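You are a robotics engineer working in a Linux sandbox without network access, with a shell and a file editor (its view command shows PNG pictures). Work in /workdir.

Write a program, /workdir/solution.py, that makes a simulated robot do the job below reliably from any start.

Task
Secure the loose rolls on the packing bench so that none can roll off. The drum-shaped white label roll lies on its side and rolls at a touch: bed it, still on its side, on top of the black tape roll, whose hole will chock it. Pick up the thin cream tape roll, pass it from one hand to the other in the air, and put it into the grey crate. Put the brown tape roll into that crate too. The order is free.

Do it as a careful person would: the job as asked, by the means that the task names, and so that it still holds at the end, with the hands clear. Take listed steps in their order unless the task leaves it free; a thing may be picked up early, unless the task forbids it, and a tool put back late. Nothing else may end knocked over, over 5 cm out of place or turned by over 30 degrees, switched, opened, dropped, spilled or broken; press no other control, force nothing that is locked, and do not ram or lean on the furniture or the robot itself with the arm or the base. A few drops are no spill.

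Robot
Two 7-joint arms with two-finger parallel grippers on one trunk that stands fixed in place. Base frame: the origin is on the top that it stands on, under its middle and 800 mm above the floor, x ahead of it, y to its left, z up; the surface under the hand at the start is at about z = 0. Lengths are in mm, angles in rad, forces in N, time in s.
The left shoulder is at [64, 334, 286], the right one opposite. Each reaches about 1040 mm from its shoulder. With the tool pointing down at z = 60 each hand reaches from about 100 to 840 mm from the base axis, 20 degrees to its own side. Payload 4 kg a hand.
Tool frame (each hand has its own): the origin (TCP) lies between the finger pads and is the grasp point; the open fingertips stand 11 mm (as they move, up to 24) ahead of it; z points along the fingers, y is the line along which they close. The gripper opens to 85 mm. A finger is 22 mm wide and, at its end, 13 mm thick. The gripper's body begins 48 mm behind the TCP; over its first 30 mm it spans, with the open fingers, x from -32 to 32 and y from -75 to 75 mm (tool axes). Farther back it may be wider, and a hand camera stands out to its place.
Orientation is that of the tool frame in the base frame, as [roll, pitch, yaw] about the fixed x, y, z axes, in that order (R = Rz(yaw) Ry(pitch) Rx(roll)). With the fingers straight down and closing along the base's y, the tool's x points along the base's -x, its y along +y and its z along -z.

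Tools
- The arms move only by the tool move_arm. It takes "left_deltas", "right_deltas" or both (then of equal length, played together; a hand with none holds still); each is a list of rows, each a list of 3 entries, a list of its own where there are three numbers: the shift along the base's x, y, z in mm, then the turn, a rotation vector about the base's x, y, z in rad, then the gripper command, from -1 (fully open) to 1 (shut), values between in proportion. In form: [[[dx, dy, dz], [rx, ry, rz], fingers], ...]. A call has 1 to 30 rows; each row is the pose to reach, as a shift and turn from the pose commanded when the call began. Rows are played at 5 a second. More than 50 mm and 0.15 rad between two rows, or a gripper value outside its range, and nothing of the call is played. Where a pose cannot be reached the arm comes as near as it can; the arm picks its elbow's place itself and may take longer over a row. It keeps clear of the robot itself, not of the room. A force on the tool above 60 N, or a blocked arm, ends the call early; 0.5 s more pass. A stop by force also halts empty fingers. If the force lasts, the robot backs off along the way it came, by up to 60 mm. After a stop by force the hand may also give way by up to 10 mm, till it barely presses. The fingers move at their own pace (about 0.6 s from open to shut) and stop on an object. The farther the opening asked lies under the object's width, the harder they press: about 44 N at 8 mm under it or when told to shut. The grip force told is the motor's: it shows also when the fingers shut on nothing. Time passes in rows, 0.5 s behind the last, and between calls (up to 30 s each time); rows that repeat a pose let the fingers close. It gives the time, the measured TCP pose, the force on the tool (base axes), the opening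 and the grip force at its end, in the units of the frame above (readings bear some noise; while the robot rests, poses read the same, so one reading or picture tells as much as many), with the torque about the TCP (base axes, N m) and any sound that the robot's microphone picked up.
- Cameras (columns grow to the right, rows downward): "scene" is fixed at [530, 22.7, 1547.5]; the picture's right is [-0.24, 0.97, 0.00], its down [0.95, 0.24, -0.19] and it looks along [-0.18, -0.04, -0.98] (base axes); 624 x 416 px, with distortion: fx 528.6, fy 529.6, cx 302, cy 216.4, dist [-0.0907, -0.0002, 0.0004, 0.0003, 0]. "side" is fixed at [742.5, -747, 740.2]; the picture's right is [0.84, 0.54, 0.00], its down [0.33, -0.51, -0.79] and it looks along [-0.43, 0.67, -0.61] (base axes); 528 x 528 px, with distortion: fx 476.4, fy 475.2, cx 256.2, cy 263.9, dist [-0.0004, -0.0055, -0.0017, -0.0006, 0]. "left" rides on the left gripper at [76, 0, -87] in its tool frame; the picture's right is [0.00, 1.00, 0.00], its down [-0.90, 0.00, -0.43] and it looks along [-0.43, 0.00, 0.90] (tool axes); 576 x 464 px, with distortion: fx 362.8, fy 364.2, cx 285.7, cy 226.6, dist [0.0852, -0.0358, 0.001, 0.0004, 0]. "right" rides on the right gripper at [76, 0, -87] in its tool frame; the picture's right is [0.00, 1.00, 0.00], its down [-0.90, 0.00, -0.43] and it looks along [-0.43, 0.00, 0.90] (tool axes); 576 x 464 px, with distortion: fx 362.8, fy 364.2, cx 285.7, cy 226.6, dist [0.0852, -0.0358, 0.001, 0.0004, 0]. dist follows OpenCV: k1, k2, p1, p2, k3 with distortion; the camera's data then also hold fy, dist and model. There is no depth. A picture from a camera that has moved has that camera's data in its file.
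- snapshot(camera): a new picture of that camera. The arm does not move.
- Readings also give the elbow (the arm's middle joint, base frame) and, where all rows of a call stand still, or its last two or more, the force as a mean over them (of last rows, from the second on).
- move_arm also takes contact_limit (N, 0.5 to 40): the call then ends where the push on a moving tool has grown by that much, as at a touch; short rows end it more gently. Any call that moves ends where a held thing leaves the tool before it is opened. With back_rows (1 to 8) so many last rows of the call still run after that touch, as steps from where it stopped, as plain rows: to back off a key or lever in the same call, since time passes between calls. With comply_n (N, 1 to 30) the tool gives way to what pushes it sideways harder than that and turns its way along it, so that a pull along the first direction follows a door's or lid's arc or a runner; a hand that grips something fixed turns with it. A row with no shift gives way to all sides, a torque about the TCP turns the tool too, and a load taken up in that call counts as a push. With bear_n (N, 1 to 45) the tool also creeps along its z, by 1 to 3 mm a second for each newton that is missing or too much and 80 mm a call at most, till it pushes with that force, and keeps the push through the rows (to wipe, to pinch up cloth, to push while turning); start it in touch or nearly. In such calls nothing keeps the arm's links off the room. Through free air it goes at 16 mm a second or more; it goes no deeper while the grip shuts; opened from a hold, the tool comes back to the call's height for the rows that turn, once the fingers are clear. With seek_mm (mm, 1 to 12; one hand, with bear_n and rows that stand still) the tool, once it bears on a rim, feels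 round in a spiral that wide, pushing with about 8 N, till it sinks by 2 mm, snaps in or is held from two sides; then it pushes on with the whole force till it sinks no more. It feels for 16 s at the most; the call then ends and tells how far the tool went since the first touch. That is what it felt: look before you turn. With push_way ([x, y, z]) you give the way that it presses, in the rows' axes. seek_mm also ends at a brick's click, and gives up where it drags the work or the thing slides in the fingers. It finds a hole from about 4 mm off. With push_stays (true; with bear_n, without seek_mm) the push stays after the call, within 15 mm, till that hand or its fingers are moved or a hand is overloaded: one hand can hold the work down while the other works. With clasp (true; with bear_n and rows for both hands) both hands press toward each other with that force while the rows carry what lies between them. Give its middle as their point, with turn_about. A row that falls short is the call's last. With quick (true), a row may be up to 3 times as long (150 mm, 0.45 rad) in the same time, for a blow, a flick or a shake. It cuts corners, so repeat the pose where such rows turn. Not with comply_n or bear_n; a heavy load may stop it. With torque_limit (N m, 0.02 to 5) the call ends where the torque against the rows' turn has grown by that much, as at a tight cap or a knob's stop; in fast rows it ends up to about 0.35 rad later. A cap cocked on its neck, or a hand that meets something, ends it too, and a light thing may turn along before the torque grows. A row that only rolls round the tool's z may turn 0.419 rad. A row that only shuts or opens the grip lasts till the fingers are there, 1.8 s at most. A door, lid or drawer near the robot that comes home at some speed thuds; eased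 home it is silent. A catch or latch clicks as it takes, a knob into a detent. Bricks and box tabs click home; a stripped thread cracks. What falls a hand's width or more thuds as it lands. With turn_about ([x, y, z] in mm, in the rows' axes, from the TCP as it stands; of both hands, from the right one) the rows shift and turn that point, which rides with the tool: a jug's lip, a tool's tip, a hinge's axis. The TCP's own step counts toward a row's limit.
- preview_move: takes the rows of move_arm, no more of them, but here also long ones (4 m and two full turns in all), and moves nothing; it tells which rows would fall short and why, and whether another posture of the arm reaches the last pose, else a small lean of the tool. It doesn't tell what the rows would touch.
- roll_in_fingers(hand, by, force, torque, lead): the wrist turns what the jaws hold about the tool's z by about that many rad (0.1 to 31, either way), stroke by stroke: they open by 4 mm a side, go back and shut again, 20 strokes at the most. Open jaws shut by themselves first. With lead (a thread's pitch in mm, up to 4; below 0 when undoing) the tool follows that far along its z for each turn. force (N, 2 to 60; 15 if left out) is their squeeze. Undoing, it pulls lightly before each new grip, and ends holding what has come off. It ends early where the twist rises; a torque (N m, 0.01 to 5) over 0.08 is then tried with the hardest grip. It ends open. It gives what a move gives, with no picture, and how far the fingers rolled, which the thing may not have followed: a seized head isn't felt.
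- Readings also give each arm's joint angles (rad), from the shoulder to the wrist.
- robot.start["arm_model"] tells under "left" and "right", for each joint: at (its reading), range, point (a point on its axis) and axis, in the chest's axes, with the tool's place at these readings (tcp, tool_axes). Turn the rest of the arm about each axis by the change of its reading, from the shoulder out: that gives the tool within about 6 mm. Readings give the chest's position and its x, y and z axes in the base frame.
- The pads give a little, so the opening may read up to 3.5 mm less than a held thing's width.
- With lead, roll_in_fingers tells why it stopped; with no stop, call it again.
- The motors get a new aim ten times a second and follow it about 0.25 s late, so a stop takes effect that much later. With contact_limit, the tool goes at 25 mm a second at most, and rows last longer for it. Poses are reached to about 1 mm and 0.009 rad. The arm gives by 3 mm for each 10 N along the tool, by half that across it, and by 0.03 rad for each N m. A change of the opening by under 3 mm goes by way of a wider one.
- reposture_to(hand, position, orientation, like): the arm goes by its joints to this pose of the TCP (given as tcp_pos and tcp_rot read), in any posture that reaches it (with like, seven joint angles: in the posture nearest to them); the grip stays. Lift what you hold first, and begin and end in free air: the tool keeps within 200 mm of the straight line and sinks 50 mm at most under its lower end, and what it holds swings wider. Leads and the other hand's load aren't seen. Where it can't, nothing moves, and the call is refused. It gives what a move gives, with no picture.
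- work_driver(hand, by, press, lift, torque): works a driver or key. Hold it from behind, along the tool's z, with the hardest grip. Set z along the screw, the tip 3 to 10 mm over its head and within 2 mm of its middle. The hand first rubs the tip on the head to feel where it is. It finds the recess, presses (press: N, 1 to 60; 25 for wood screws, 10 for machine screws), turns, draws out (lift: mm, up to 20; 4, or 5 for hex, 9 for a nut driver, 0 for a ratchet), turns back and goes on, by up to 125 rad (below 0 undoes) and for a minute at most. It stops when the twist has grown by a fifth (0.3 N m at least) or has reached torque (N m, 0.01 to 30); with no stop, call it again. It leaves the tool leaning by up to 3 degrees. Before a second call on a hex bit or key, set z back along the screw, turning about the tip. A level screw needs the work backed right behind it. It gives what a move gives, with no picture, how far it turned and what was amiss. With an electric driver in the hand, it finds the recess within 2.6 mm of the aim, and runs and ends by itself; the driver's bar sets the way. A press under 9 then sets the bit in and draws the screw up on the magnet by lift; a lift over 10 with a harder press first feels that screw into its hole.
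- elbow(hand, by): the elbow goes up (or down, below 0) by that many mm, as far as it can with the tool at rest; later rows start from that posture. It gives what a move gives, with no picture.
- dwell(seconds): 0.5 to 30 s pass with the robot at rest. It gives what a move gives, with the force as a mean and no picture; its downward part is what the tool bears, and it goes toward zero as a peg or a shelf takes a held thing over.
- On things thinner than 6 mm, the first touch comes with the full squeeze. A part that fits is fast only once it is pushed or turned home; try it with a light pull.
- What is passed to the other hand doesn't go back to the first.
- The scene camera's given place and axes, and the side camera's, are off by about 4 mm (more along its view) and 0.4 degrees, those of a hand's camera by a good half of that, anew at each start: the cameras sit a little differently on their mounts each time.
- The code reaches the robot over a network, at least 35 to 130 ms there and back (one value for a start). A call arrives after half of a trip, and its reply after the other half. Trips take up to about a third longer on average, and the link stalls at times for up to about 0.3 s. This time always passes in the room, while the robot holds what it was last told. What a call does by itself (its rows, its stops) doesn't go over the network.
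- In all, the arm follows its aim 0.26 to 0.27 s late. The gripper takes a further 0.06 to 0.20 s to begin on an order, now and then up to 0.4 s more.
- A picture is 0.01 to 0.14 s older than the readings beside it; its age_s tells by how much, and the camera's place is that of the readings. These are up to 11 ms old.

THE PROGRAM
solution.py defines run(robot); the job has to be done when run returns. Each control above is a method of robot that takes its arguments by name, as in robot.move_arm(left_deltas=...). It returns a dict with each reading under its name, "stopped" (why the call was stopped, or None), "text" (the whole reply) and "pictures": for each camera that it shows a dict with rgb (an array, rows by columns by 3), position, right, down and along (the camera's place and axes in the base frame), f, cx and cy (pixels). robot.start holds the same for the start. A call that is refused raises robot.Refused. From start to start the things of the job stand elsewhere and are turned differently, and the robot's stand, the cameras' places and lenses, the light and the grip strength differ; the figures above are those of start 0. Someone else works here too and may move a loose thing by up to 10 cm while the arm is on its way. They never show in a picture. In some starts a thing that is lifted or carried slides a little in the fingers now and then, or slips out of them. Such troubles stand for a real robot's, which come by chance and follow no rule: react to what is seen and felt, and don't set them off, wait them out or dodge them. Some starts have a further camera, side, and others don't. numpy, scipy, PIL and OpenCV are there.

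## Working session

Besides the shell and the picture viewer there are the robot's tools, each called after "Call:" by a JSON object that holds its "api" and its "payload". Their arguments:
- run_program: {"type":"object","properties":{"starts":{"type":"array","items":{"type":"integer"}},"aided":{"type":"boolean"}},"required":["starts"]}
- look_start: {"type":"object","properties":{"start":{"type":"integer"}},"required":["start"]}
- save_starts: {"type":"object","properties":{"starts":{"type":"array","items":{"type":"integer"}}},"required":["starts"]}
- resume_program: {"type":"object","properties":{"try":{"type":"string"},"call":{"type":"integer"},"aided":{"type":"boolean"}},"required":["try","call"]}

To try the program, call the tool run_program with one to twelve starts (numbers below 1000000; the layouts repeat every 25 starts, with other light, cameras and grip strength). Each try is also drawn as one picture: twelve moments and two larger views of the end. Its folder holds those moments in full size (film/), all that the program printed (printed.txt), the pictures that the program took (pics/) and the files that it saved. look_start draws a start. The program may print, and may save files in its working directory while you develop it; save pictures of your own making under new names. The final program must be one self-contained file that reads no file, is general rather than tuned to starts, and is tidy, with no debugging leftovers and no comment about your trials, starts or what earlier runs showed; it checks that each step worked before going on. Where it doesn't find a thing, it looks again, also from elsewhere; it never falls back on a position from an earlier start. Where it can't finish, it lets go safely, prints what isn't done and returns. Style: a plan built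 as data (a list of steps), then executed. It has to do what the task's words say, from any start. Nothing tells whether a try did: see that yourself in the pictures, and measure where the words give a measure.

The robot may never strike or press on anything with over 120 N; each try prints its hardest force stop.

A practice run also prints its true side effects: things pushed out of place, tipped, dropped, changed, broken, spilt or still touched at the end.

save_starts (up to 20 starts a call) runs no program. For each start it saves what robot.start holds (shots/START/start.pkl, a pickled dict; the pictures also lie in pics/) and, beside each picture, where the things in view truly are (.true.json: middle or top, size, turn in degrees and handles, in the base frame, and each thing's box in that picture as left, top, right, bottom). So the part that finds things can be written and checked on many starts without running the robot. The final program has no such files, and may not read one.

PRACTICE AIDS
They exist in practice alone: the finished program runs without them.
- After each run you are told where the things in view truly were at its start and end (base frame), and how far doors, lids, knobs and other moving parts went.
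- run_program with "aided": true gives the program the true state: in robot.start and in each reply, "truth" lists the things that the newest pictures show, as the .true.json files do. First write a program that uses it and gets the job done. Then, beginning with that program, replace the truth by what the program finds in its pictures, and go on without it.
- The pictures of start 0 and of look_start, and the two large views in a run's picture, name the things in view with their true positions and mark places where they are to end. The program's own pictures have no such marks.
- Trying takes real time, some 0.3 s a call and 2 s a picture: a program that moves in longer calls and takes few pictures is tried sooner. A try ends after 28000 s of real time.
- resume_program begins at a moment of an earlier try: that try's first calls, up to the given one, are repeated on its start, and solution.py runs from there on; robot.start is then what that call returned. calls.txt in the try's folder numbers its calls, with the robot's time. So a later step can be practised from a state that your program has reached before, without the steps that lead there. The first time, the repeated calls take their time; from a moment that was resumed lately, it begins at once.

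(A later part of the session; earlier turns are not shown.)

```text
      m #120 t208.5 move r [ 523.9 -142.8  240.9] o84.9 F[ 0.5  0.1 -0.3] q[ 0.6  0.5  0.3  1.4 -0.2  1.2 -1.3]  
    chose a lookout: right cost 1 0.0s slant 0 x[ 0.5 -0.9  0. ]
bed Roll(kind=Kind(name='label roll', radius=40.0, core=15.0, hole=12.7, length=94.0), centre=array([ 509. , -115.6,   84.7]), axis=array([-0.3,  1. ,  0.1]), score=0.46088515738095703) Roll(kind=Kind(name='black tape roll', radius=57.5, core=41.2, hole=38.0, length=48.0), centre=array([ 511.9, -128. ,   23.5]), axis=array([0., 0., 1.]), score=0.5452471563288256)
clear the hands and check the result
      m #124 t214.6 move r [ 397.  -398.9  497.2] o84.9 F[ 1.1 -0.4 -0.7] q[ 0.3  0.1  0.6  1.1 -0.1  1.9 -1.3]  
    chose the rest pose: right cost 0 0.3s slant 0 x[ 0. -1.  0.]
all done
cpu 54

start 23: the program ran to its end; ended at 221 s after 127 calls; force stops 0; side effects: none; picture: runs/006_start23/film.png
truly, at the start (base frame, mm): label roll middle [214.0, -190.0, 40.0], turned 105.0 degrees; duct tape middle [532.0, -160.0, 24.0], turned 48.0 degrees; masking tape middle [363.0, -262.0, 13.0], turned 81.0 degrees; weighing tote middle [400.0, 128.0, 90.0], turned -172.0 degrees; parcel tape roll middle [605.0, -367.0, 24.0], turned 81.0 degrees; right box flap middle [230.0, -528.0, 319.0], turned to 112.0 degrees (shut 0.0, open 110.0); front box flap middle [423.0, -710.0, 316.0], turned to 108.0 degrees (shut 0.0, open 110.0); back box flap middle [37.0, -710.0, 316.0], turned to 108.0 degrees (shut 0.0, open 110.0)
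truly, at the end (base frame, mm): label roll middle [530.0, -149.0, 86.0], turned 105.0 degrees; duct tape middle [532.0, -161.0, 24.0], turned 48.0 degrees; masking tape middle [321.0, 119.0, 17.0], turned -154.0 degrees; weighing tote middle [400.0, 128.0, 90.0], turned -172.0 degrees; parcel tape roll middle [476.0, 170.0, 28.0], turned 117.0 degrees; right box flap middle [230.0, -528.0, 319.0], turned to 112.0 degrees (shut 0.0, open 110.0); front box flap middle [423.0, -710.0, 316.0], turned to 108.0 degrees (shut 0.0, open 110.0)
truly, parts that move: right box flap turns from 0 (shut) to 110 (open) degrees: 112 at the start, 112 to 112 on the way, 112 at the end; front box flap turns from 0 (shut) to 110 (open) degrees: 108 at the start, 108 to 108 on the way, 108 at the end; back box flap turns from 0 (shut) to 110 (open) degrees: 108 at the start, 108 to 108 on the way, 108 at the end
[ 0.1  0.7 -0.7  2.3  0.4  0.7 -2.3]  
      m #109 t196.6 move r [ 247.5 -179.5  136.6] o79.5 F[-0.4  0.1 -3.8] q[-0.   0.5 -0.8  2.1  0.2  1.  -2.2]  
    in_air #110 0.3s label s0.41 c[ 249.  -179.5  138.7] tilt89.9 yaw105.1 ERR[ 0.   0.5 -0.3] T(yaw105.0 tilt3)
bed the label roll on the black tape roll
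      m #112 t202.0 move r [ 530.6 -149.8  123.8] o79.5 F[ 0.4  1.5 -3.5] q[-0.   0.8 -0.6  1.5  0.5  1.  -2.1]  
    chose the black tape roll: right cost 1 0.1s slant 0 x[ 0.3 -1.  -0. ]
      m #113 t202.8 move r [ 527.4 -146.3  126.5] o79.5 F[ 0.1  0.4 -3.3] q[-0.   0.7 -0.7  1.6  0.5  1.  -2.1]  
    in_air #114 0.3s label s0.50 c[ 527.6 -146.1  129.1] tilt90.0 yaw105.4 ERR[-0.4  0.9 -0.9] T(yaw105.0 tilt23)
black 0.5589096581124592 [ 532.3 -159.3   24. ]
      m #115 t204.5 move r [ 529.2 -145.4  102.4] o79.5 F[ 0.3  0.2 -3.8] q[ 0.   0.8 -0.6  1.6  0.5  1.  -2.1]  
    in_air #116 0.3s label s0.49 c[ 529.6 -145.6  105.3] tilt89.9 yaw104.8 ERR[ 0.6  0.4 -0.7] T(yaw105.0 tilt23)
black 0.5360574915849946 [ 532.4 -159.7   24. ]
      m #117 t206.2 move r [ 528.9 -147.2  102.8] o79.5 F[ 0.2  0.3 -4.1] q[-0.   0.8 -0.6  1.6  0.5  1.  -2.1]  
      m #118 t208.2 move r [ 528.5 -146.2   84.3] o79.5 F[ 0.5 -0.7 -3.1] q[ 0.   0.8 -0.6  1.6  0.5  0.9 -2.1] stopped in row 7 (right hand): the force on the tool changed by as much as was asked; the commanded pose now l 
      m #119 t209.4 move r [ 528.7 -146.1   84.5] o85.0 F[ 0.6 -0.4  0.2] q[ 0.   0.8 -0.6  1.6  0.5  0.9 -2.1]  
      m #120 t210.8 move r [ 527.5 -147.6  108.7] o85.0 F[0.6 0.1 0.5] q[ 0.   0.8 -0.6  1.6  0.5  1.  -2.1]  
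      m #121 t211.8 move r [ 527.9 -148.5  144.7] o85.0 F[-0.5 -0.3  0.1] q[-0.   0.7 -0.6  1.5  0.5  1.  -2.1]  
      m #123 t213.4 move r [ 527.6 -174.5  239.5] o85.0 F[-0.3 -0.1  0.1] q[-0.   0.6 -0.6  1.4  0.3  1.3 -2.2]  
    chose a lookout: right cost 1 0.0s slant 0 x[-0. -1.  0.]
bed Roll(kind=Kind(name='label roll', radius=40.0, core=15.0, hole=12.7, length=94.0), centre=array([ 530.1, -148.7,   85.1]), axis=array([-0.3,  1. ,  0.1]), score=0.4866049236999451) Roll(kind=Kind(name='black tape roll', radius=57.5, core=41.2, hole=38.0, length=48.0), centre=array([ 533.2, -160.2,   23.3]), axis=array([0., 0., 1.]), score=0.5062059457637842)
clear the hands and check the result
      m #127 t220.5 move r [ 404.  -399.7  498. ] o85.0 F[ 1.1 -0.1  0. ] q[-0.7  0.2 -0.6  1.1  0.1  1.9 -1.5]  
    chose the rest pose: right cost 0 0.5s slant 0 x[ 0. -1.  0.]
all done
cpu 56

start 24: the program ran to its end; ended at 327 s after 144 calls; force stops 0; side effects: none; picture: runs/006_start24/film.png
truly, at the start (base frame, mm): label roll middle [231.0, -264.0, 40.0], turned -81.0 degrees; duct tape middle [510.0, -299.0, 24.0], turned 78.0 degrees; masking tape middle [350.0, -320.0, 13.0], turned 90.0 degrees; weighing tote middle [400.0, 160.0, 90.0], turned -180.0 degrees; parcel tape roll middle [667.0, -315.0, 24.0], turned 58.0 degrees; right box flap middle [230.0, -528.0, 319.0], turned to 112.0 degrees (shut 0.0, open 110.0); front box flap middle [424.0, -710.0, 316.0], turned to 108.0 degrees (shut 0.0, open 110.0); cardboard offcut middle [480.0, -487.0, 2.0], turned 130.0 degrees
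truly, at the end (base frame, mm): label roll middle [508.0, -289.0, 86.0], turned -74.0 degrees; duct tape middle [510.0, -299.0, 24.0], turned 78.0 degrees; masking tape middle [320.0, 161.0, 17.0], turned 174.0 degrees; weighing tote middle [400.0, 160.0, 90.0], turned -180.0 degrees; parcel tape roll middle [480.0, 161.0, 28.0], turned 0.0 degrees; right box flap middle [230.0, -528.0, 319.0], turned to 112.0 degrees (shut 0.0, open 110.0); front box flap middle [424.0, -710.0, 316.0], turned to 108.0 degrees (shut 0.0, open 110.0)
truly, parts that move: right box flap turns from 0 (shut) to 110 (open) degrees: 112 at the start, 112 to 112 on the way, 112 at the end; front box flap turns from 0 (shut) to 110 (open) degrees: 108 at the start, 108 to 108 on the way, 108 at the end; back box flap turns from 0 (shut) to 110 (open) degrees: 108 at the start, 108 to 108 on the way, 108 at the end
4. ] q[ 0.   0.6 -0.3  2.3  0.2  0.6 -1.9]  
      m #126 t301.7 move r [ 265.8 -259.1  137.7] o79.6 F[-0.2 -0.1 -3.5] q[-0.1  0.4 -0.4  2.2  0.1  1.  -1.8]  
    in_air #127 0.3s label s0.44 c[ 266.9 -257.8  139.5] tilt89.9 yaw99.7 ERR[ 0.9  0.2 -0.5] T(yaw100.0 tilt3)
bed the label roll on the black tape roll
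      m #129 t307.8 move r [ 511.1 -289.1  125.9] o79.6 F[ 0.4  0.3 -2.9] q[-0.1  0.6 -0.4  1.7  0.3  0.9 -1.6]  
    chose the black tape roll: right cost 2 0.1s slant 0 x[ 0.3 -1.  -0. ]
      m #130 t308.7 move r [ 510.7 -288.9  125.2] o79.6 F[ 0.4  0.2 -3.4] q[-0.2  0.6 -0.4  1.7  0.2  0.9 -1.6]  
    in_air #131 0.3s label s0.50 c[ 510.6 -287.7  127.2] tilt89.8 yaw104.9 ERR[0.6 0.3 0.2] T(yaw105.0 tilt17)
black 0.5326470553943359 [ 510.6 -299.2   24. ]
      m #132 t310.6 move r [ 506.8 -288.7  103.1] o79.6 F[-0.1 -0.2 -2.7] q[-0.1  0.6 -0.3  1.8  0.3  0.8 -1.6]  
    in_air #133 0.3s label s0.50 c[ 506.7 -287.1  105.1] tilt89.7 yaw104.9 ERR[ 0.7 -0.1 -0.9] T(yaw105.0 tilt17)
black 0.517477662977388 [ 510.5 -298.7   24. ]
      m #134 t312.3 move r [ 508.  -287.2  104.2] o79.6 F[-0.2 -0.7 -2.9] q[-0.1  0.6 -0.3  1.8  0.3  0.8 -1.6]  
      m #135 t314.4 move r [ 506.9 -288.3   85.2] o79.6 F[-0.5 -0.3 -2.3] q[-0.1  0.6 -0.3  1.8  0.3  0.8 -1.7] stopped in row 7 (right hand): the force on the tool changed by as much as was asked; the commanded pose now l 
      m #136 t315.6 move r [ 507.  -288.3   85.3] o85.0 F[0.7 0.  0.2] q[-0.1  0.6 -0.3  1.8  0.3  0.8 -1.7]  
      m #137 t317.1 move r [ 507.1 -288.4  110.1] o85.0 F[ 0.  -0.2 -0.1] q[-0.2  0.6 -0.4  1.8  0.3  0.8 -1.6]  
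      m #138 t318.4 move r [ 507.5 -288.3  145.7] o85.0 F[0.  0.5 0.1] q[-0.2  0.5 -0.4  1.7  0.2  0.9 -1.6]  
      m #140 t320.1 move r [ 507.4 -319.9  238.4] o85.0 F[ 0.  -0.2  0.4] q[-0.2  0.4 -0.3  1.6  0.1  1.2 -1.7]  
    chose a lookout: right cost 1 0.0s slant 0 x[-0. -1.  0.]
bed Roll(kind=Kind(name='label roll', radius=40.0, core=15.0, hole=12.7, length=94.0), centre=array([ 508.3, -289.4,   85.3]), axis=array([-0.3,  1. ,  0.1]), score=0.4928746114772721) Roll(kind=Kind(name='black tape roll', radius=57.5, core=41.2, hole=38.0, length=48.0), centre=array([ 511. , -300.2,   23. ]), axis=array([0., 0., 1.]), score=0.46511227046873815)
clear the hands and check the result
      m #144 t326.6 move r [ 397.9 -396.3  499.9] o85.0 F[ 0.5 -0.1 -1.1] q[-0.4  0.1 -0.2  1.1  0.   1.9 -1.4]  
    chose the rest pose: right cost 0 0.5s slant 0 x[ 0. -1.  0.]
all done
cpu 113

start 1: the program ran to its end; ended at 217 s after 122 calls; force stops 0; side effects: none; picture: runs/006_start1/film.png
truly, at the start (base frame, mm): label roll middle [302.0, -241.0, 40.0], turned -10.0 degrees; duct tape middle [514.0, -98.0, 24.0], turned 111.0 degrees; masking tape middle [460.0, -287.0, 13.0], turned -35.0 degrees; weighing tote middle [450.0, 160.0, 90.0], turned 180.0 degrees; parcel tape roll middle [695.0, -302.0, 24.0], turned 153.0 degrees; right box flap middle [280.0, -528.0, 319.0], turned to 112.0 degrees (shut 0.0, open 110.0); front box flap middle [473.0, -710.0, 316.0], turned to 108.0 degrees (shut 0.0, open 110.0)
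truly, at the end (base frame, mm): label roll middle [503.0, -95.0, 86.0], turned -14.0 degrees; duct tape middle [515.0, -98.0, 24.0], turned 111.0 degrees; masking tape middle [372.0, 131.0, 17.0], turned 24.0 degrees; weighing tote middle [450.0, 160.0, 90.0], turned -180.0 degrees; parcel tape roll middle [531.0, 160.0, 28.0], turned -157.0 degrees; right box flap middle [280.0, -528.0, 319.0], turned to 112.0 degrees (shut 0.0, open 110.0); front box flap middle [473.0, -710.0, 316.0], turned to 108.0 degrees (shut 0.0, open 110.0)
truly, parts that move: right box flap turns from 0 (shut) to 110 (open) degrees: 112 at the start, 112 to 112 on the way, 112 at the end; front box flap turns from 0 (shut) to 110 (open) degrees: 108 at the start, 108 to 108 on the way, 108 at the end
-237.2   57.1] o79.6 F[ 0.1 -0.1 -3.2] q[ 0.6  0.5  0.1  2.4  0.2  0.4 -0.9]  
      m #104 t192.7 move r [ 305. -223.  140.] o79.6 F[ 0.  -0.1 -2.3] q[ 0.6  0.3  0.1  2.2  0.2  0.8 -0.8]  
    in_air #105 0.3s label s0.44 c[ 305.  -222.2  141.8] tilt89.5 yaw169.9 ERR[ 0.   0.8 -1.2] T(yaw170.0 tilt3)
bed the label roll on the black tape roll
      m #107 t198.4 move r [504.7 -91.7 125.4] o79.3 F[ 0.8  0.  -3.8] q[ 0.5  0.6  0.   1.6 -0.   0.9 -0.7]  
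    chose the black tape roll: right cost 1 0.1s slant 1 x[ 1.  -0.3  0. ]
      m #108 t199.2 move r [504.2 -93.1 126.9] o79.3 F[-0.9  0.4 -3.3] q[ 0.5  0.6  0.   1.6 -0.   0.9 -0.7]  
    in_air #109 0.3s label s0.49 c[504.  -92.6 128.6] tilt90.0 yaw164.8 ERR[-0.   0.4 -1.4] T(yaw165.0 tilt7)
black 0.5739485127045327 [514.  -96.8  24. ]
      m #110 t201.1 move r [501.1 -93.9 103.9] o79.3 F[-0.3 -0.7 -3.6] q[ 0.5  0.7  0.   1.6 -0.   0.9 -0.7]  
    in_air #111 0.3s label s0.48 c[501.  -93.8 105.9] tilt90.0 yaw165.3 ERR[ 0.   0.2 -1.1] T(yaw165.0 tilt7)
black 0.5707500978608583 [513.9 -97.3  24. ]
      m #112 t202.7 move r [501.2 -94.1 104.3] o79.3 F[-1.  -0.1 -3.1] q[ 0.5  0.7  0.   1.6 -0.   0.8 -0.7]  
      m #113 t204.7 move r [501.6 -94.4  85.2] o79.6 F[ 0.2  0.2 -3.9] q[ 0.5  0.7  0.   1.6 -0.   0.8 -0.7] stopped in row 7 (right hand): the force on the tool changed by as much as was asked; the commanded pose now l 
      m #114 t205.7 move r [501.8 -94.3  85.4] o85.1 F[-0.2 -0.6 -0.9] q[ 0.5  0.7  0.   1.6 -0.   0.8 -0.7]  
      m #115 t207.1 move r [501.3 -93.5 109.7] o85.1 F[-0.4 -0.3  0.1] q[ 0.5  0.7  0.   1.6 -0.   0.9 -0.7]  
      m #116 t208.4 move r [501.3 -93.7 145.7] o85.1 F[-0.1  0.3  0.2] q[ 0.5  0.6  0.1  1.6 -0.   1.  -0.7]  
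      m #118 t209.7 move r [ 526.9 -109.4  238.6] o85.1 F[-0.5  0.1  1. ] q[ 0.5  0.5  0.1  1.3 -0.1  1.3 -0.9]  
    chose a lookout: right cost 1 0.0s slant 0 x[ 0.9 -0.5  0. ]
bed Roll(kind=Kind(name='label roll', radius=40.0, core=15.0, hole=12.7, length=94.0), centre=array([503.4, -93. ,  84.7]), axis=array([-1. ,  0.2,  0.1]), score=0.48776497400703067) Roll(kind=Kind(name='black tape roll', radius=57.5, core=41.2, hole=38.0, length=48.0), centre=array([514.6, -96.5,  23.8]), axis=array([0., 0., 1.]), score=0.5607434146887309)
clear the hands and check the result
      m #122 t216.7 move r [ 401.  -400.7  499.6] o85.1 F[ 0.  -0.9 -0.3] q[ 0.2  0.1  0.5  1.1 -0.1  1.9 -1.3]  
    chose the rest pose: right cost 0 0.6s slant 0 x[ 0. -1.  0.]
all done
cpu 56
```

```bash
cd /workdir/runs; for s in 3 7 8 9 10 12 13 20 22 23 24 1; do echo "== $s"; grep -E "setback|^      T |not done" 006_start$s/printed.txt | grep -v cardboard | cut -c1-170; done
```

```text
== 3
  setback: the cream tape roll is not seen in the other hand
== 7
  setback: the cream tape roll is not seen in the other hand
== 8
      T 52.5 #23 masking tape [320.0, -411.0, 13.0] -> [353.0, -328.0, 13.0] yaw 57.0 tilt 0
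  setback: the cream tape roll has moved
  setback: the label roll is not where it was seen
  setback: the label roll is not where it was seen
  setback: the label roll is not where it was seen
== 9
      T 62.5 #25 masking tape [473.0, -280.0, 13.0] -> [416.0, -318.0, 13.0] yaw -177.0 tilt 0
      T 62.5 #26 masking tape [416.0, -318.0, 13.0] -> [405.0, -326.0, 13.0] yaw -177.0 tilt 0
  setback: the cream tape roll has moved
  setback: the cream tape roll slipped out of the right hand
      T 81.0 #38 masking tape [378.0, -306.0, 21.0] -> [383.0, -308.0, 13.0] yaw 92.0 tilt 0
  setback: no clear way to the crate's floor
  setback: no clear way to the crate's floor
  setback: no clear way to the crate's floor
  setback: no clear way to the crate's floor
  setback: no clear way to the crate's floor
  setback: no clear way to the crate's floor
  setback: no clear way to the crate's floor
  setback: no clear way to the crate's floor
not done: pick up the brown tape roll; put the brown tape roll into the crate
== 10
  setback: the cream tape roll is not seen in the other hand
  setback: the cream tape roll is not seen in the other hand
  setback: the cream tape roll is not seen in the other hand
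  setback: the cream tape roll is not seen in the other hand
      T 302.8 #167 label roll [478.0, -118.0, 88.0] -> [479.0, -118.0, 85.0] yaw 121.0 tilt 28
== 12
  setback: the brown tape roll slipped out of the right hand
      T 246.2 #138 label roll [519.0, -167.0, 88.0] -> [522.0, -168.0, 86.0] yaw -166.0 tilt 16
== 13
== 20
  setback: the cream tape roll is not seen in the other hand
      T 219.0 #105 parcel tape roll [520.0, -371.0, 24.0] -> [523.0, -370.0, 24.0] yaw -52.0 tilt 0
      T 220.2 #106 open sample box [231.0, -712.0, 123.0] -> [230.0, -715.0, 123.0] yaw 90.0 tilt 0
  setback: it found no way there; nothing moved
  setback: it found no way there; nothing moved
  setback: it found no way there; nothing moved
  setback: it found no way there; nothing moved
  setback: it found no way there; nothing moved
  setback: it found no way there; nothing moved
  setback: it found no way there; nothing moved
  setback: it found no way there; nothing moved
not done: pick up the brown tape roll; put the brown tape roll into the crate
== 22
== 23
      T 53.3 #23 masking tape [363.0, -262.0, 13.0] -> [321.0, -307.0, 13.0] yaw 83.0 tilt 0
  setback: the cream tape roll has moved
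== 24
      T 153.8 #75 parcel tape roll [667.0, -315.0, 24.0] -> [670.0, -314.0, 24.0] yaw 58.0 tilt 0
  setback: the label roll is not where it was seen
  setback: the label roll is not where it was seen
== 1
```

```bash
cd /workdir/runs; grep -v cardboard 006_start9/printed.txt | sed -n '20,135p' | cut -c1-175
```

```text
      m #20 t55.0 move l [399.3 399.8 499.9] o85.1 F[-1.1  0.1 -0.5] q[ 0.3  0.1  0.7  1.1 -0.1  1.9 -1.3]  
    chose the rest pose: left cost 0 0.3s slant 0 x[0. 1. 0.]
      m #22 t58.5 move r [ 428.6 -283.1  132.2] o85.5 F[ 0.9  0.1 -0.9] q[ 0.4  0.4  0.4  2.  -0.2  0.8 -1.5]  
      m #23 t59.8 move r [ 428.7 -283.1  132.4] o46.3 F[ 0.1 -0.1 -0.6] q[ 0.4  0.4  0.4  2.  -0.2  0.7 -1.5]  
    chose the cream tape roll: right cost 0 0.1s slant 0 x[-0. -1. -0.]
    spot #24 1.0s cream s0.51 c[ 473.4 -280.9   12.5] tilt0.0 yaw0.0 ERR[ 0.4 -0.9 -0.5] T(yaw3.0 tilt0)
    sight #24 1.3s cream s0.51 c[ 473.4 -280.9   12.5] tilt0.0 yaw0.0 ERR[ 0.4 -0.9 -0.5] T(yaw3.0 tilt0)
      T 62.5 #25 masking tape [473.0, -280.0, 13.0] -> [416.0, -318.0, 13.0] yaw -177.0 tilt 0
      m #25 t62.5 move r [ 428.  -281.3   61.6] o46.3 F[-0.4  0.5 -0.6] q[ 0.3  0.6  0.3  2.1 -0.3  0.5 -1.4]  
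      T 62.5 #26 masking tape [416.0, -318.0, 13.0] -> [405.0, -326.0, 13.0] yaw -177.0 tilt 0
    spot #26 1.0s cream s0.47 c[ 408.7 -324.2   12.5] tilt0.0 yaw0.0 ERR[ 3.7  1.8 -0.5] T(yaw3.0 tilt0)
  setback: the cream tape roll has moved
pick up the cream tape roll
      m #28 t66.3 move r [ 363.2 -324.   131.9] o46.3 F[-0.2  0.   0. ] q[ 0.3  0.3  0.4  2.2 -0.2  0.7 -1.4]  
    chose the cream tape roll: right cost 0 0.1s slant 0 x[-0. -1. -0.]
    spot #29 0.8s cream s0.52 c[ 405.5 -326.9   12.5] tilt0.0 yaw0.0 ERR[ 0.5 -0.9 -0.5] T(yaw3.0 tilt0)
    sight #29 1.0s cream s0.52 c[ 405.5 -326.9   12.5] tilt0.0 yaw0.0 ERR[ 0.5 -0.9 -0.5] T(yaw3.0 tilt0)
      m #30 t68.8 move r [ 358.  -326.1   62.3] o46.3 F[-1.2 -0.8  0.4] q[ 0.2  0.5  0.3  2.3 -0.3  0.4 -1.2]  
    spot #31 1.0s cream s0.51 c[ 405.3 -326.6   12.5] tilt0.0 yaw0.0 ERR[ 0.3 -0.6 -0.5] T(yaw3.0 tilt0)
    sight #31 1.4s cream s0.51 c[ 405.3 -326.6   12.5] tilt0.0 yaw0.0 ERR[ 0.3 -0.6 -0.5] T(yaw3.0 tilt0)
      m #32 t71.1 move r [ 359.4 -326.4   61.5] o46.3 F[ 0.5 -0.5  0. ] q[ 0.2  0.5  0.3  2.3 -0.3  0.4 -1.2]  
      m #33 t72.9 move r [ 358.8 -325.7   41.7] o46.3 F[ 0.5  0.1 -0.1] q[ 0.2  0.5  0.2  2.3 -0.4  0.3 -1.2]  
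      m #34 t74.3 move r [ 358.3 -326.5   26.5] o46.3 F[ 0.1 -0.8  0.2] q[ 0.2  0.6  0.2  2.3 -0.4  0.3 -1.2]  
      m #35 t75.5 move r [ 358.3 -326.6   26.7] o19.3 F[ 0.2  0.4 -0.5] q[ 0.1  0.6  0.2  2.3 -0.4  0.3 -1.2]  
      m #36 t76.8 move r [ 359.2 -328.    46.9] o19.3 F[-0.2 -0.7 -1.4] q[ 0.2  0.5  0.3  2.3 -0.4  0.3 -1.2]  
      m #37 t78.4 move r [ 360.4 -327.7  131.8] o0.0 F[ 0.4 -0.4  0.5] q[ 0.4  0.3  0.4  2.2 -0.2  0.7 -1.4]  
  setback: the cream tape roll slipped out of the right hand
pick up the cream tape roll
      T 81.0 #38 masking tape [378.0, -306.0, 21.0] -> [383.0, -308.0, 13.0] yaw 92.0 tilt 0
      m #40 t87.0 move r [ 360.2 -328.   131.7] o0.0 F[0.4 0.  1.1] q[ 0.4  0.3  0.4  2.2 -0.2  0.7 -1.4] stopped in row 1 (right hand): the held thing left the tool; the comm
      m #42 t90.0 move r [ 399.3 -397.3  499.4] o0.0 F[ 0.8  0.  -0.6] q[ 0.2  0.1  0.5  1.1 -0.1  1.9 -1.3]  
      m #43 t91.6 move r [ 399.1 -398.1  499.4] o85.2 F[0.7 0.4 0.7] q[ 0.2  0.1  0.5  1.1 -0.1  1.9 -1.3]  
    chose the rest pose: right cost 0 0.5s slant 0 x[ 0. -1.  0.]
      m #45 t95.0 move l [331.5 -86.6 427. ] o85.1 F[ 1.   0.2 -0.5] q[ 1.   0.2  0.1  1.3 -0.1  1.3 -2.5]  
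    chose a lookout: left cost 11 0.1s slant 20 x[ 0.   1.  -0.3]
    spot #46 1.9s cream s0.51 c[ 383.2 -308.4   12.5] tilt0.0 yaw0.0 ERR[ 0.2 -0.4 -0.5] T(yaw92.0 tilt0)
      m #48 t101.1 move l [400.6 401.4 499.3] o85.1 F[-0.3  0.6 -0.3] q[ 0.3  0.1  0.6  1.1 -0.1  1.9 -1.3]  
    chose the rest pose: left cost 0 0.4s slant 0 x[0. 1. 0.]
      m #50 t104.5 move r [ 338.4 -309.3  131.8] o85.2 F[-0.1 -0.3 -0.3] q[ 0.4  0.2  0.4  2.3 -0.1  0.6 -1.5]  
      m #51 t105.7 move r [ 338.5 -310.3  131.4] o45.1 F[ 0.7 -0.4  0.6] q[ 0.4  0.2  0.4  2.3 -0.1  0.6 -1.5]  
    chose the cream tape roll: right cost 0 0.1s slant 0 x[-0. -1. -0.]
    spot #52 1.0s cream s0.51 c[ 382.8 -309.1   12.5] tilt0.0 yaw0.0 ERR[-0.2 -1.1 -0.5] T(yaw92.0 tilt0)
    sight #52 1.3s cream s0.51 c[ 382.8 -309.1   12.5] tilt0.0 yaw0.0 ERR[-0.2 -1.1 -0.5] T(yaw92.0 tilt0)
      m #53 t108.5 move r [ 337.1 -308.9   61.6] o45.1 F[ 0.9  0.1 -0.1] q[ 0.3  0.4  0.3  2.4 -0.3  0.4 -1.3]  
    spot #54 1.0s cream s0.49 c[ 382.8 -308.7   12.5] tilt0.0 yaw0.0 ERR[-0.2 -0.7 -0.5] T(yaw92.0 tilt0)
    sight #54 1.3s cream s0.49 c[ 382.8 -308.7   12.5] tilt0.0 yaw0.0 ERR[-0.2 -0.7 -0.5] T(yaw92.0 tilt0)
      m #55 t110.7 move r [ 335.7 -308.4   62. ] o45.1 F[1.  0.2 0. ] q[ 0.3  0.4  0.3  2.4 -0.3  0.3 -1.3]  
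      m #56 t112.5 move r [ 336.9 -309.2   41.3] o45.1 F[-0.3  0.5  0.8] q[ 0.2  0.5  0.2  2.4 -0.4  0.3 -1.3]  
      m #57 t113.9 move r [ 336.  -309.7   27.1] o45.1 F[ 1.  -0.1  0. ] q[ 0.2  0.5  0.1  2.4 -0.4  0.2 -1.2]  
      m #58 t115.1 move r [ 336.5 -308.9   27.2] o19.8 F[ 0.5 -0.1 -0.6] q[ 0.2  0.5  0.1  2.4 -0.4  0.2 -1.2]  
      m #59 t116.4 move r [ 335.6 -308.3   48.2] o19.8 F[-0.3 -0.3 -1.3] q[ 0.2  0.5  0.2  2.4 -0.4  0.3 -1.3]  
      m #60 t118.0 move r [ 335.6 -308.6  133.2] o19.8 F[-0.6  0.4 -0.8] q[ 0.4  0.2  0.4  2.3 -0.2  0.6 -1.5]  
    in_air #61 0.3s cream s0.61 c[ 382.1 -308.9  118.8] tilt0.4 yaw144.8 ERR[0.1 0.1 0.8] T(yaw92.0 tilt0)
pass the cream tape roll to the other hand
      m #63 t124.8 move r [566.   71.9 369.4] o19.1 F[ 0.1  0.  -1.5] q[ 0.2  0.8  0.   1.6 -1.7  1.5 -1.8]  
    chose the hand-over: right cost 2 0.1s slant 90 x[-0.9  0.  -0.5]
    in_air #64 0.2s cream s0.57 c[589.   85.3 328.6] tilt89.9 yaw89.9 ERR[ 0.  -1.7 -0.4] T(yaw0.0 tilt90)
      m #66 t136.8 move l [574.8 254.4 374.1] o85.1 F[-0.6  0.   0.4] q[ 1.8 -1.2  1.5  2.  -0.1  0.4  0.8]  
      m #67 t139.2 move l [634.8 205.2 327.7] o85.1 F[0.3 0.3 0. ] q[ 2.3 -1.6  1.4  1.3  0.2  1.2  1.4]  
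      m #68 t140.4 move l [634.6 205.4 327.5] o44.9 F[ 0.9 -0.7  0.8] q[ 2.3 -1.6  1.4  1.3  0.2  1.2  1.4]  
    chose the held roll: left cost 13 4.8s slant 90 x[-0. -0.  1.]
    in_air #69 0.2s cream s0.53 c[588.8  85.5 329.8] tilt90.0 yaw90.0 ERR[-0.2 -0.5  0.8] T(yaw0.0 tilt90)
      m #70 t142.2 move l [635.5 135.9 329.7] o44.9 F[0.1 0.4 0.8] q[ 2.4 -1.6  1.4  1.3  0.2  1.   1.4]  
    in_air #71 0.2s cream s0.55 c[589.1  85.5 329.3] tilt90.0 yaw89.8 ERR[ 0.1 -0.5  0.3] T(yaw0.0 tilt90)
      m #72 t143.5 move l [635.3 134.2 329.5] o44.9 F[ 0.5 -0.4  0.5] q[ 2.4 -1.6  1.4  1.3  0.2  1.   1.4]  
      m #73 t145.3 move l [636.1 113.8 329.2] o44.9 F[ 0.1 -0.5  0.5] q[ 2.4 -1.6  1.4  1.3  0.2  1.   1.4]  
      m #74 t146.7 move l [634.9 100.2 330. ] o44.9 F[ 0.1  0.5 -0.2] q[ 2.4 -1.6  1.4  1.3  0.2  0.9  1.4]  
      m #75 t148.0 move l [635.  100.3 329.7] o19.9 F[ 0.2 -0.8 -0.1] q[ 2.4 -1.6  1.4  1.4  0.2  0.9  1.4]  
      m #76 t149.1 move r [566.2  71.3 368.9] o44.1 F[-0.5  0.2  0. ] q[ 0.2  0.8  0.   1.6 -1.7  1.5 -1.8]  
      m #77 t150.7 move r [565.9   1.8 369.2] o44.1 F[-0.6  0.1  0. ] q[ 0.1  0.7  0.   1.6 -1.6  1.6 -1.8]  
      m #78 t156.9 repo r [ 399.9 -399.8  500.4] o44.1 F[-1.1  0.3 -0.3] q[-0.1  0.1  0.1  1.1 -0.   1.9 -1.3]  
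      m #79 t158.1 move r [ 400.3 -400.   499.6] o85.5 F[-0.5  0.4 -1. ] q[-0.1  0.1  0.1  1.1 -0.   1.9 -1.3]  
    chose the rest pose: right cost 0 0.7s slant 0 x[ 0. -1.  0.]
put the cream tape roll into the crate
      m #80 t178.7 move l [635.4 100.4 351. ] o19.0 F[ 1.2 -0.3 -0.9] q[ 2.4 -1.6  1.4  1.3  0.2  0.9  1.4]  
      m #81 t187.0 repo l [555.3 151.9 349.4] o19.0 F[-0.1  0.3 -0.8] q[ 0.3  0.5 -0.   1.   0.   1.6  1. ]  
      m #82 t188.4 move l [555.2 151.1 248.2] o19.0 F[-0.3 -0.1 -2. ] q[ 0.3  0.6 -0.   1.3  0.   1.3  1. ]  
    chose the crate's floor: left cost 19 18.1s slant 0 x[ 0.2 -1.  -0. ]
    in_air #83 0.2s cream s0.59 c[510.4 139.6 233.4] tilt0.5 yaw46.8 ERR[ 0.4 -0.4 -0.6] T(yaw160.0 tilt179)
      m #84 t191.5 move l [552.7 153.7  49.2] o19.0 F[ 0.6 -0.3 -0.5] q[ 0.3  0.8 -0.   1.6  0.   0.8  1. ]  
      m #85 t193.5 move l [556.5 152.7  30.5] o19.0 F[ 0.2 -0.5 -0.1] q[ 0.3  0.8 -0.   1.6  0.   0.8  1. ] stopped in row 7 (left hand): the force on the tool changed by as m
      m #86 t194.7 move l [556.5 152.7  30.4] o42.3 F[-0.2  0.1  0. ] q[ 0.3  0.8 -0.   1.6  0.   0.8  1. ]  
      m #87 t196.3 move l [556.7 152.5  54.6] o42.3 F[0.6 0.8 0.1] q[ 0.3  0.8 -0.   1.5  0.   0.8  1. ]  
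      m #88 t197.5 move l [557.4 153.3  90.9] o42.3 F[-0.4  0.   0.4] q[ 0.3  0.7 -0.   1.5  0.   0.9  1. ]  
      m #89 t198.8 move l [557.5 153.9 169.9] o42.3 F[-0.7  0.4 -1. ] q[ 0.3  0.6 -0.1  1.4  0.   1.1  1. ]  
    spot #90 0.7s cream s0.54 c[512.  140.3  17. ] tilt0.0 yaw0.0 ERR[ 0.  -1.7  0. ] T(yaw160.0 tilt180)
    sight #90 1.0s cream s0.54 c[512.  140.3  17. ] tilt0.0 yaw0.0 ERR[ 0.  -1.7  0. ] T(yaw160.0 tilt180)
pick up the brown tape roll
      m #92 t206.3 move l [432.  346.8 431.8] o42.3 F[ 0.3 -0.7  0. ] q[ 0.3  0.1  0.4  1.3 -0.1  1.7 -0.8]  
      m #93 t208.3 move l [400.  399.1 499.8] o42.3 F[-0.3  0.9 -1. ] q[ 0.2  0.1  0.5  1.1 -0.1  1.9 -1.3]  
      m #94 t209.6 move l [400.4 399.9 499.9] o85.0 F[ 0.2  0.  -0.2] q[ 0.2  0.1  0.5  1.1 -0.1  1.9 -1.3]  
    chose the rest pose: left cost 0 0.6s slant 0 x[0. 1. 0.]
      m #96 t213.3 move r [ 715.5 -220.7  145.3] o85.5 F[0.4 0.3 1.7] q[ 0.2  1.   0.1  0.7 -0.   1.4 -1.7]  
      m #97 t214.5 move r [ 715.3 -221.1  144.9] o42.9 F[ 0.1 -0.5  0.2] q[ 0.2  1.   0.1  0.8 -0.   1.4 -1.7]  
    chose the brown tape roll: right cost 0 0.1s slant 0 x[-0. -1. -0.]
    spot #98 0.7s brown s0.52 c[ 756.7 -223.3   24. ] tilt0.0 yaw0.0 ERR[ 0.7 -0.3  0. ] T(yaw171.0 tilt0)
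    sight #98 1.0s brown s0.52 c[ 756.7 -223.3   24. ] tilt0.0 yaw0.0 ERR[ 0.7 -0.3  0. ] T(yaw171.0 tilt0)
      m #99 t217.0 move r [ 711.7 -223.3   85.3] o42.9 F[-0.4 -0.2  0.5] q[ 0.2  1.   0.1  0.9 -0.   1.2 -1.7]  
    spot #100 0.7s brown s0.55 c[ 756.6 -223.2   24. ] tilt0.0 yaw0.0 ERR[ 0.6 -0.2  0. ] T(yaw171.0 tilt0)
    sight #100 1.0s brown s0.55 c[ 756.6 -223.2   24. ] tilt0.0 yaw0.0 ERR[ 0.6 -0.2  0. ] T(yaw171.0 tilt0)
      m #101 t218.9 move r [ 711.8 -223.5   85.6] o42.9 F[-0.5  0.1  0. ] q[ 0.2  1.   0.1  0.9 -0.   1.2 -1.7]  
      m #102 t221.2 move r [ 711.5 -225.1   54.7] o42.9 F[-0.6  0.6  0.5] q[ 0.2  1.1  0.   0.9 -0.   1.2 -1.7]  
      m #103 t222.6 move r [ 712.5 -223.1   40.5] o42.9 F[-0.4  0.3  0. ] q[ 0.2  1.1  0.   0.9 -0.   1.1 -1.7]  
      m #104 t223.8 move r [ 712.5 -223.1   40.7] o16.3 F[ 0.2  0.6 -0.3] q[ 0.2  1.1  0.   0.9 -0.   1.2 -1.7]  
      m #105 t225.0 move r [ 711.5 -222.4   60.2] o16.3 F[-0.4 -0.9 -1.4] q[ 0.2  1.1  0.   0.9 -0.   1.2 -1.7]  
      m #106 t226.7 move r [ 714.3 -223.3  146. ] o16.3 F[-0.5  0.7 -1.4] q[ 0.2  1.   0.   0.7 -0.   1.4 -1.7]  
    in_air #107 0.3s brown s0.53 c[ 758.9 -223.7  129.4] tilt0.4 yaw97.2 ERR[ 0.9 -0.7  0.4] T(yaw171.0 tilt0)
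put the brown tape roll into the crate
  setback: no clear way to the crate's floor
put the brown tape roll into the crate
  setback: no clear way to the crate's floor
put the brown tape roll into the crate
  setback: no clear way to the crate's floor
put the brown tape roll into the crate
  setback: no clear way to the crate's floor
put the brown tape roll into the crate
```

```bash
cd /workdir/runs; grep -v cardboard 006_start20/printed.txt | sed -n '/pick up the brown/,/pick up the label/p' | cut -c1-175 | head -70
```

```text
pick up the brown tape roll
      m #83 t164.0 move l [348.2 192.6 287.8] o42.0 F[-0.7  0.2 -0.5] q[ 1.6  0.1  1.3  1.9 -0.1  1.2  0.5]  
      m #84 t169.8 move l [400.1 394.1 494.8] o42.0 F[0.4 0.3 0. ] q[ 0.9  0.3  1.5  1.2 -0.3  1.9 -0.9]  
      m #85 t170.7 move l [400.9 400.1 500.4] o42.0 F[ 0.1 -0.1  0. ] q[ 0.8  0.3  1.5  1.1 -0.3  2.  -1. ]  
      m #86 t171.9 move l [400.8 400.  500.3] o85.5 F[-0.3 -0.2 -0.1] q[ 0.8  0.3  1.5  1.1 -0.3  2.  -1. ]  
    chose the rest pose: left cost 0 0.8s slant 0 x[0. 1. 0.]
    spot #87 1.1s brown s0.42 c[ 522.6 -366.9   24. ] tilt0.0 yaw0.0 ERR[2.6 4.1 0. ] T(yaw130.0 tilt0)
      m #89 t176.5 move r [ 435.8 -417.3  486.7] o85.3 F[ 0.4 -0.1 -0.4] q[ 0.5  0.3  1.   1.1 -0.2  1.9 -2.1]  
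    chose a lookout: right cost 4 0.2s slant 0 x[-0.9 -0.5  0. ]
    spot #90 12.0s None
      m #92 t195.0 move r [ 339.2 -321.1  486.1] o85.3 F[0.1 0.4 0.4] q[ 0.7 -0.1  0.6  1.4  0.1  1.9 -0.4]  
      m #93 t200.8 move r [ 239.5 -226.5  488.4] o85.3 F[-0.1  0.  -0.2] q[ 1.3 -0.3  0.5  1.5  0.1  1.9  1.2]  
      m #94 t202.8 move r [ 214.5 -199.4  485. ] o85.3 F[ 0.1 -0.9 -0.5] q[ 1.5 -0.3  0.5  1.5  0.1  1.9  1.6]  
    chose a lookout: right cost 4 0.3s slant 0 x[-0.9  0.5  0. ]
    spot #95 0.9s brown s0.42 c[ 522.5 -373.3   24. ] tilt0.0 yaw0.0 ERR[ 2.5 -2.3  0. ] T(yaw130.0 tilt0)
      m #97 t208.4 move r [ 498.3 -413.1  145.1] o85.3 F[-0.4  0.3 -0.6] q[ 2.2 -0.8  2.   1.8  0.8  1.1  2.1]  
      m #98 t209.6 move r [ 498.2 -413.4  145.2] o42.6 F[ 0.1 -0.2  0.5] q[ 2.2 -0.8  2.   1.8  0.8  1.1  2.1]  
    chose the brown tape roll: right cost 0 0.1s slant 0 x[-0.9  0.5  0. ]
    spot #99 0.8s brown s0.56 c[ 521.1 -370.2   24. ] tilt0.0 yaw0.0 ERR[1.1 0.8 0. ] T(yaw130.0 tilt0)
    sight #99 1.0s brown s0.56 c[ 521.1 -370.2   24. ] tilt0.0 yaw0.0 ERR[1.1 0.8 0. ] T(yaw130.0 tilt0)
      m #100 t212.1 move r [ 498.4 -408.    86. ] o42.6 F[ 0.5  0.  -0.1] q[ 2.3 -0.9  2.1  1.8  0.9  1.   2. ]  
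    spot #101 0.9s brown s0.56 c[ 521.3 -370.3   24. ] tilt0.0 yaw0.0 ERR[1.3 0.7 0. ] T(yaw130.0 tilt0)
    sight #101 1.1s brown s0.56 c[ 521.3 -370.3   24. ] tilt0.0 yaw0.0 ERR[1.3 0.7 0. ] T(yaw130.0 tilt0)
      m #102 t214.1 move r [ 499.9 -410.2   85.7] o42.6 F[-0.1 -0.7  0.5] q[ 2.3 -0.9  2.1  1.8  0.9  1.   2. ]  
      m #103 t216.3 move r [ 499.2 -406.9   55. ] o42.6 F[ 0.4 -0.6  0.5] q[ 2.3 -0.9  2.1  1.9  1.   0.9  2. ]  
      m #104 t217.8 move r [ 500.9 -409.3   42.1] o42.6 F[ 1.1 -1.  -0.8] q[ 2.3 -0.9  2.2  1.9  1.   0.9  2. ]  
      T 219.0 #105 parcel tape roll [520.0, -371.0, 24.0] -> [523.0, -370.0, 24.0] yaw -52.0 tilt 0
      m #105 t219.0 move r [ 500.9 -408.9   41.9] o17.2 F[ 0.2  0.8 -0.4] q[ 2.3 -0.9  2.2  1.9  1.   0.9  2. ]  
      T 220.2 #106 open sample box [231.0, -712.0, 123.0] -> [230.0, -715.0, 123.0] yaw 90.0 tilt 0
      m #106 t220.2 move r [ 498.8 -409.6   58.9] o17.2 F[ 0.6 -0.2 -1.5] q[ 2.3 -0.9  2.1  1.9  1.   1.   2. ]  
      m #107 t221.8 move r [ 498.3 -409.6  144.7] o17.2 F[ 0.1  0.5 -0.8] q[ 2.2 -0.8  2.   1.8  0.8  1.1  2.1]  
    in_air #108 0.3s brown s0.57 c[ 521.3 -370.2  125.6] tilt0.5 yaw118.3 ERR[ 1.3  0.8 -1.4] T(yaw127.0 tilt0)
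put the brown tape roll into the crate
      m #109 t230.0 move r [ 496.2 -407.2  351.1] o17.2 F[-0.5 -0.5 -1.4] q[ 2.2 -0.6  1.8  1.4  0.6  1.6  2.3]  
  setback: it found no way there; nothing moved
put the brown tape roll into the crate
  setback: it found no way there; nothing moved
put the brown tape roll into the crate
  setback: it found no way there; nothing moved
put the brown tape roll into the crate
  setback: it found no way there; nothing moved
put the brown tape roll into the crate
  setback: it found no way there; nothing moved
put the brown tape roll into the crate
  setback: it found no way there; nothing moved
put the brown tape roll into the crate
  setback: it found no way there; nothing moved
put the brown tape roll into the crate
  setback: it found no way there; nothing moved
      m #119 t274.5 move r [ 414.  -387.6  259.8] o17.2 F[ 0.4 -0.2 -0.8] q[ 1.9 -0.4  1.8  1.9  0.4  1.2  1.9]  
    chose a free place: right cost 33 0.2s slant 1 x[-0.6  0.8 -0. ]
    in_air #120 0.3s brown s0.56 c[ 451.2 -361.6  240.8] tilt0.5 yaw107.7 ERR[ 1.2  0.4 -1.2] T(yaw103.0 tilt0)
      m #121 t277.7 move r [ 414.  -386.7   57.9] o17.2 F[-0.7 -0.3 -0.6] q[ 2.3 -0.7  2.3  2.2  0.9  0.7  1.5]  
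      m #122 t279.7 move r [ 414.8 -386.8   42.1] o17.2 F[-0.1 -0.5 -0.6] q[ 2.4 -0.7  2.3  2.2  1.   0.6  1.5] stopped in row 7 (right hand): the force on the tool changed by
      m #123 t280.9 move r [ 413.8 -387.4   41.7] o39.8 F[-0.1  1.  -0.1] q[ 2.4 -0.7  2.3  2.2  1.   0.6  1.5]  
      m #124 t282.6 move r [ 413.3 -387.1   66.3] o39.8 F[-0.7  0.9 -0.6] q[ 2.3 -0.7  2.2  2.2  0.9  0.7  1.5]  
      m #125 t283.6 move r [ 414.5 -386.1  102.7] o39.8 F[ 0.4 -0.5 -0.1] q[ 2.2 -0.6  2.1  2.1  0.8  0.8  1.6]  
      m #126 t284.8 move r [ 412.9 -385.1  183.9] o39.8 F[-0.6 -0.6 -0.6] q[ 2.1 -0.5  1.9  2.   0.6  1.   1.8]  
pick up the label roll
not done: pick up the brown tape roll; put the brown tape roll into the crate
cpu 125
```

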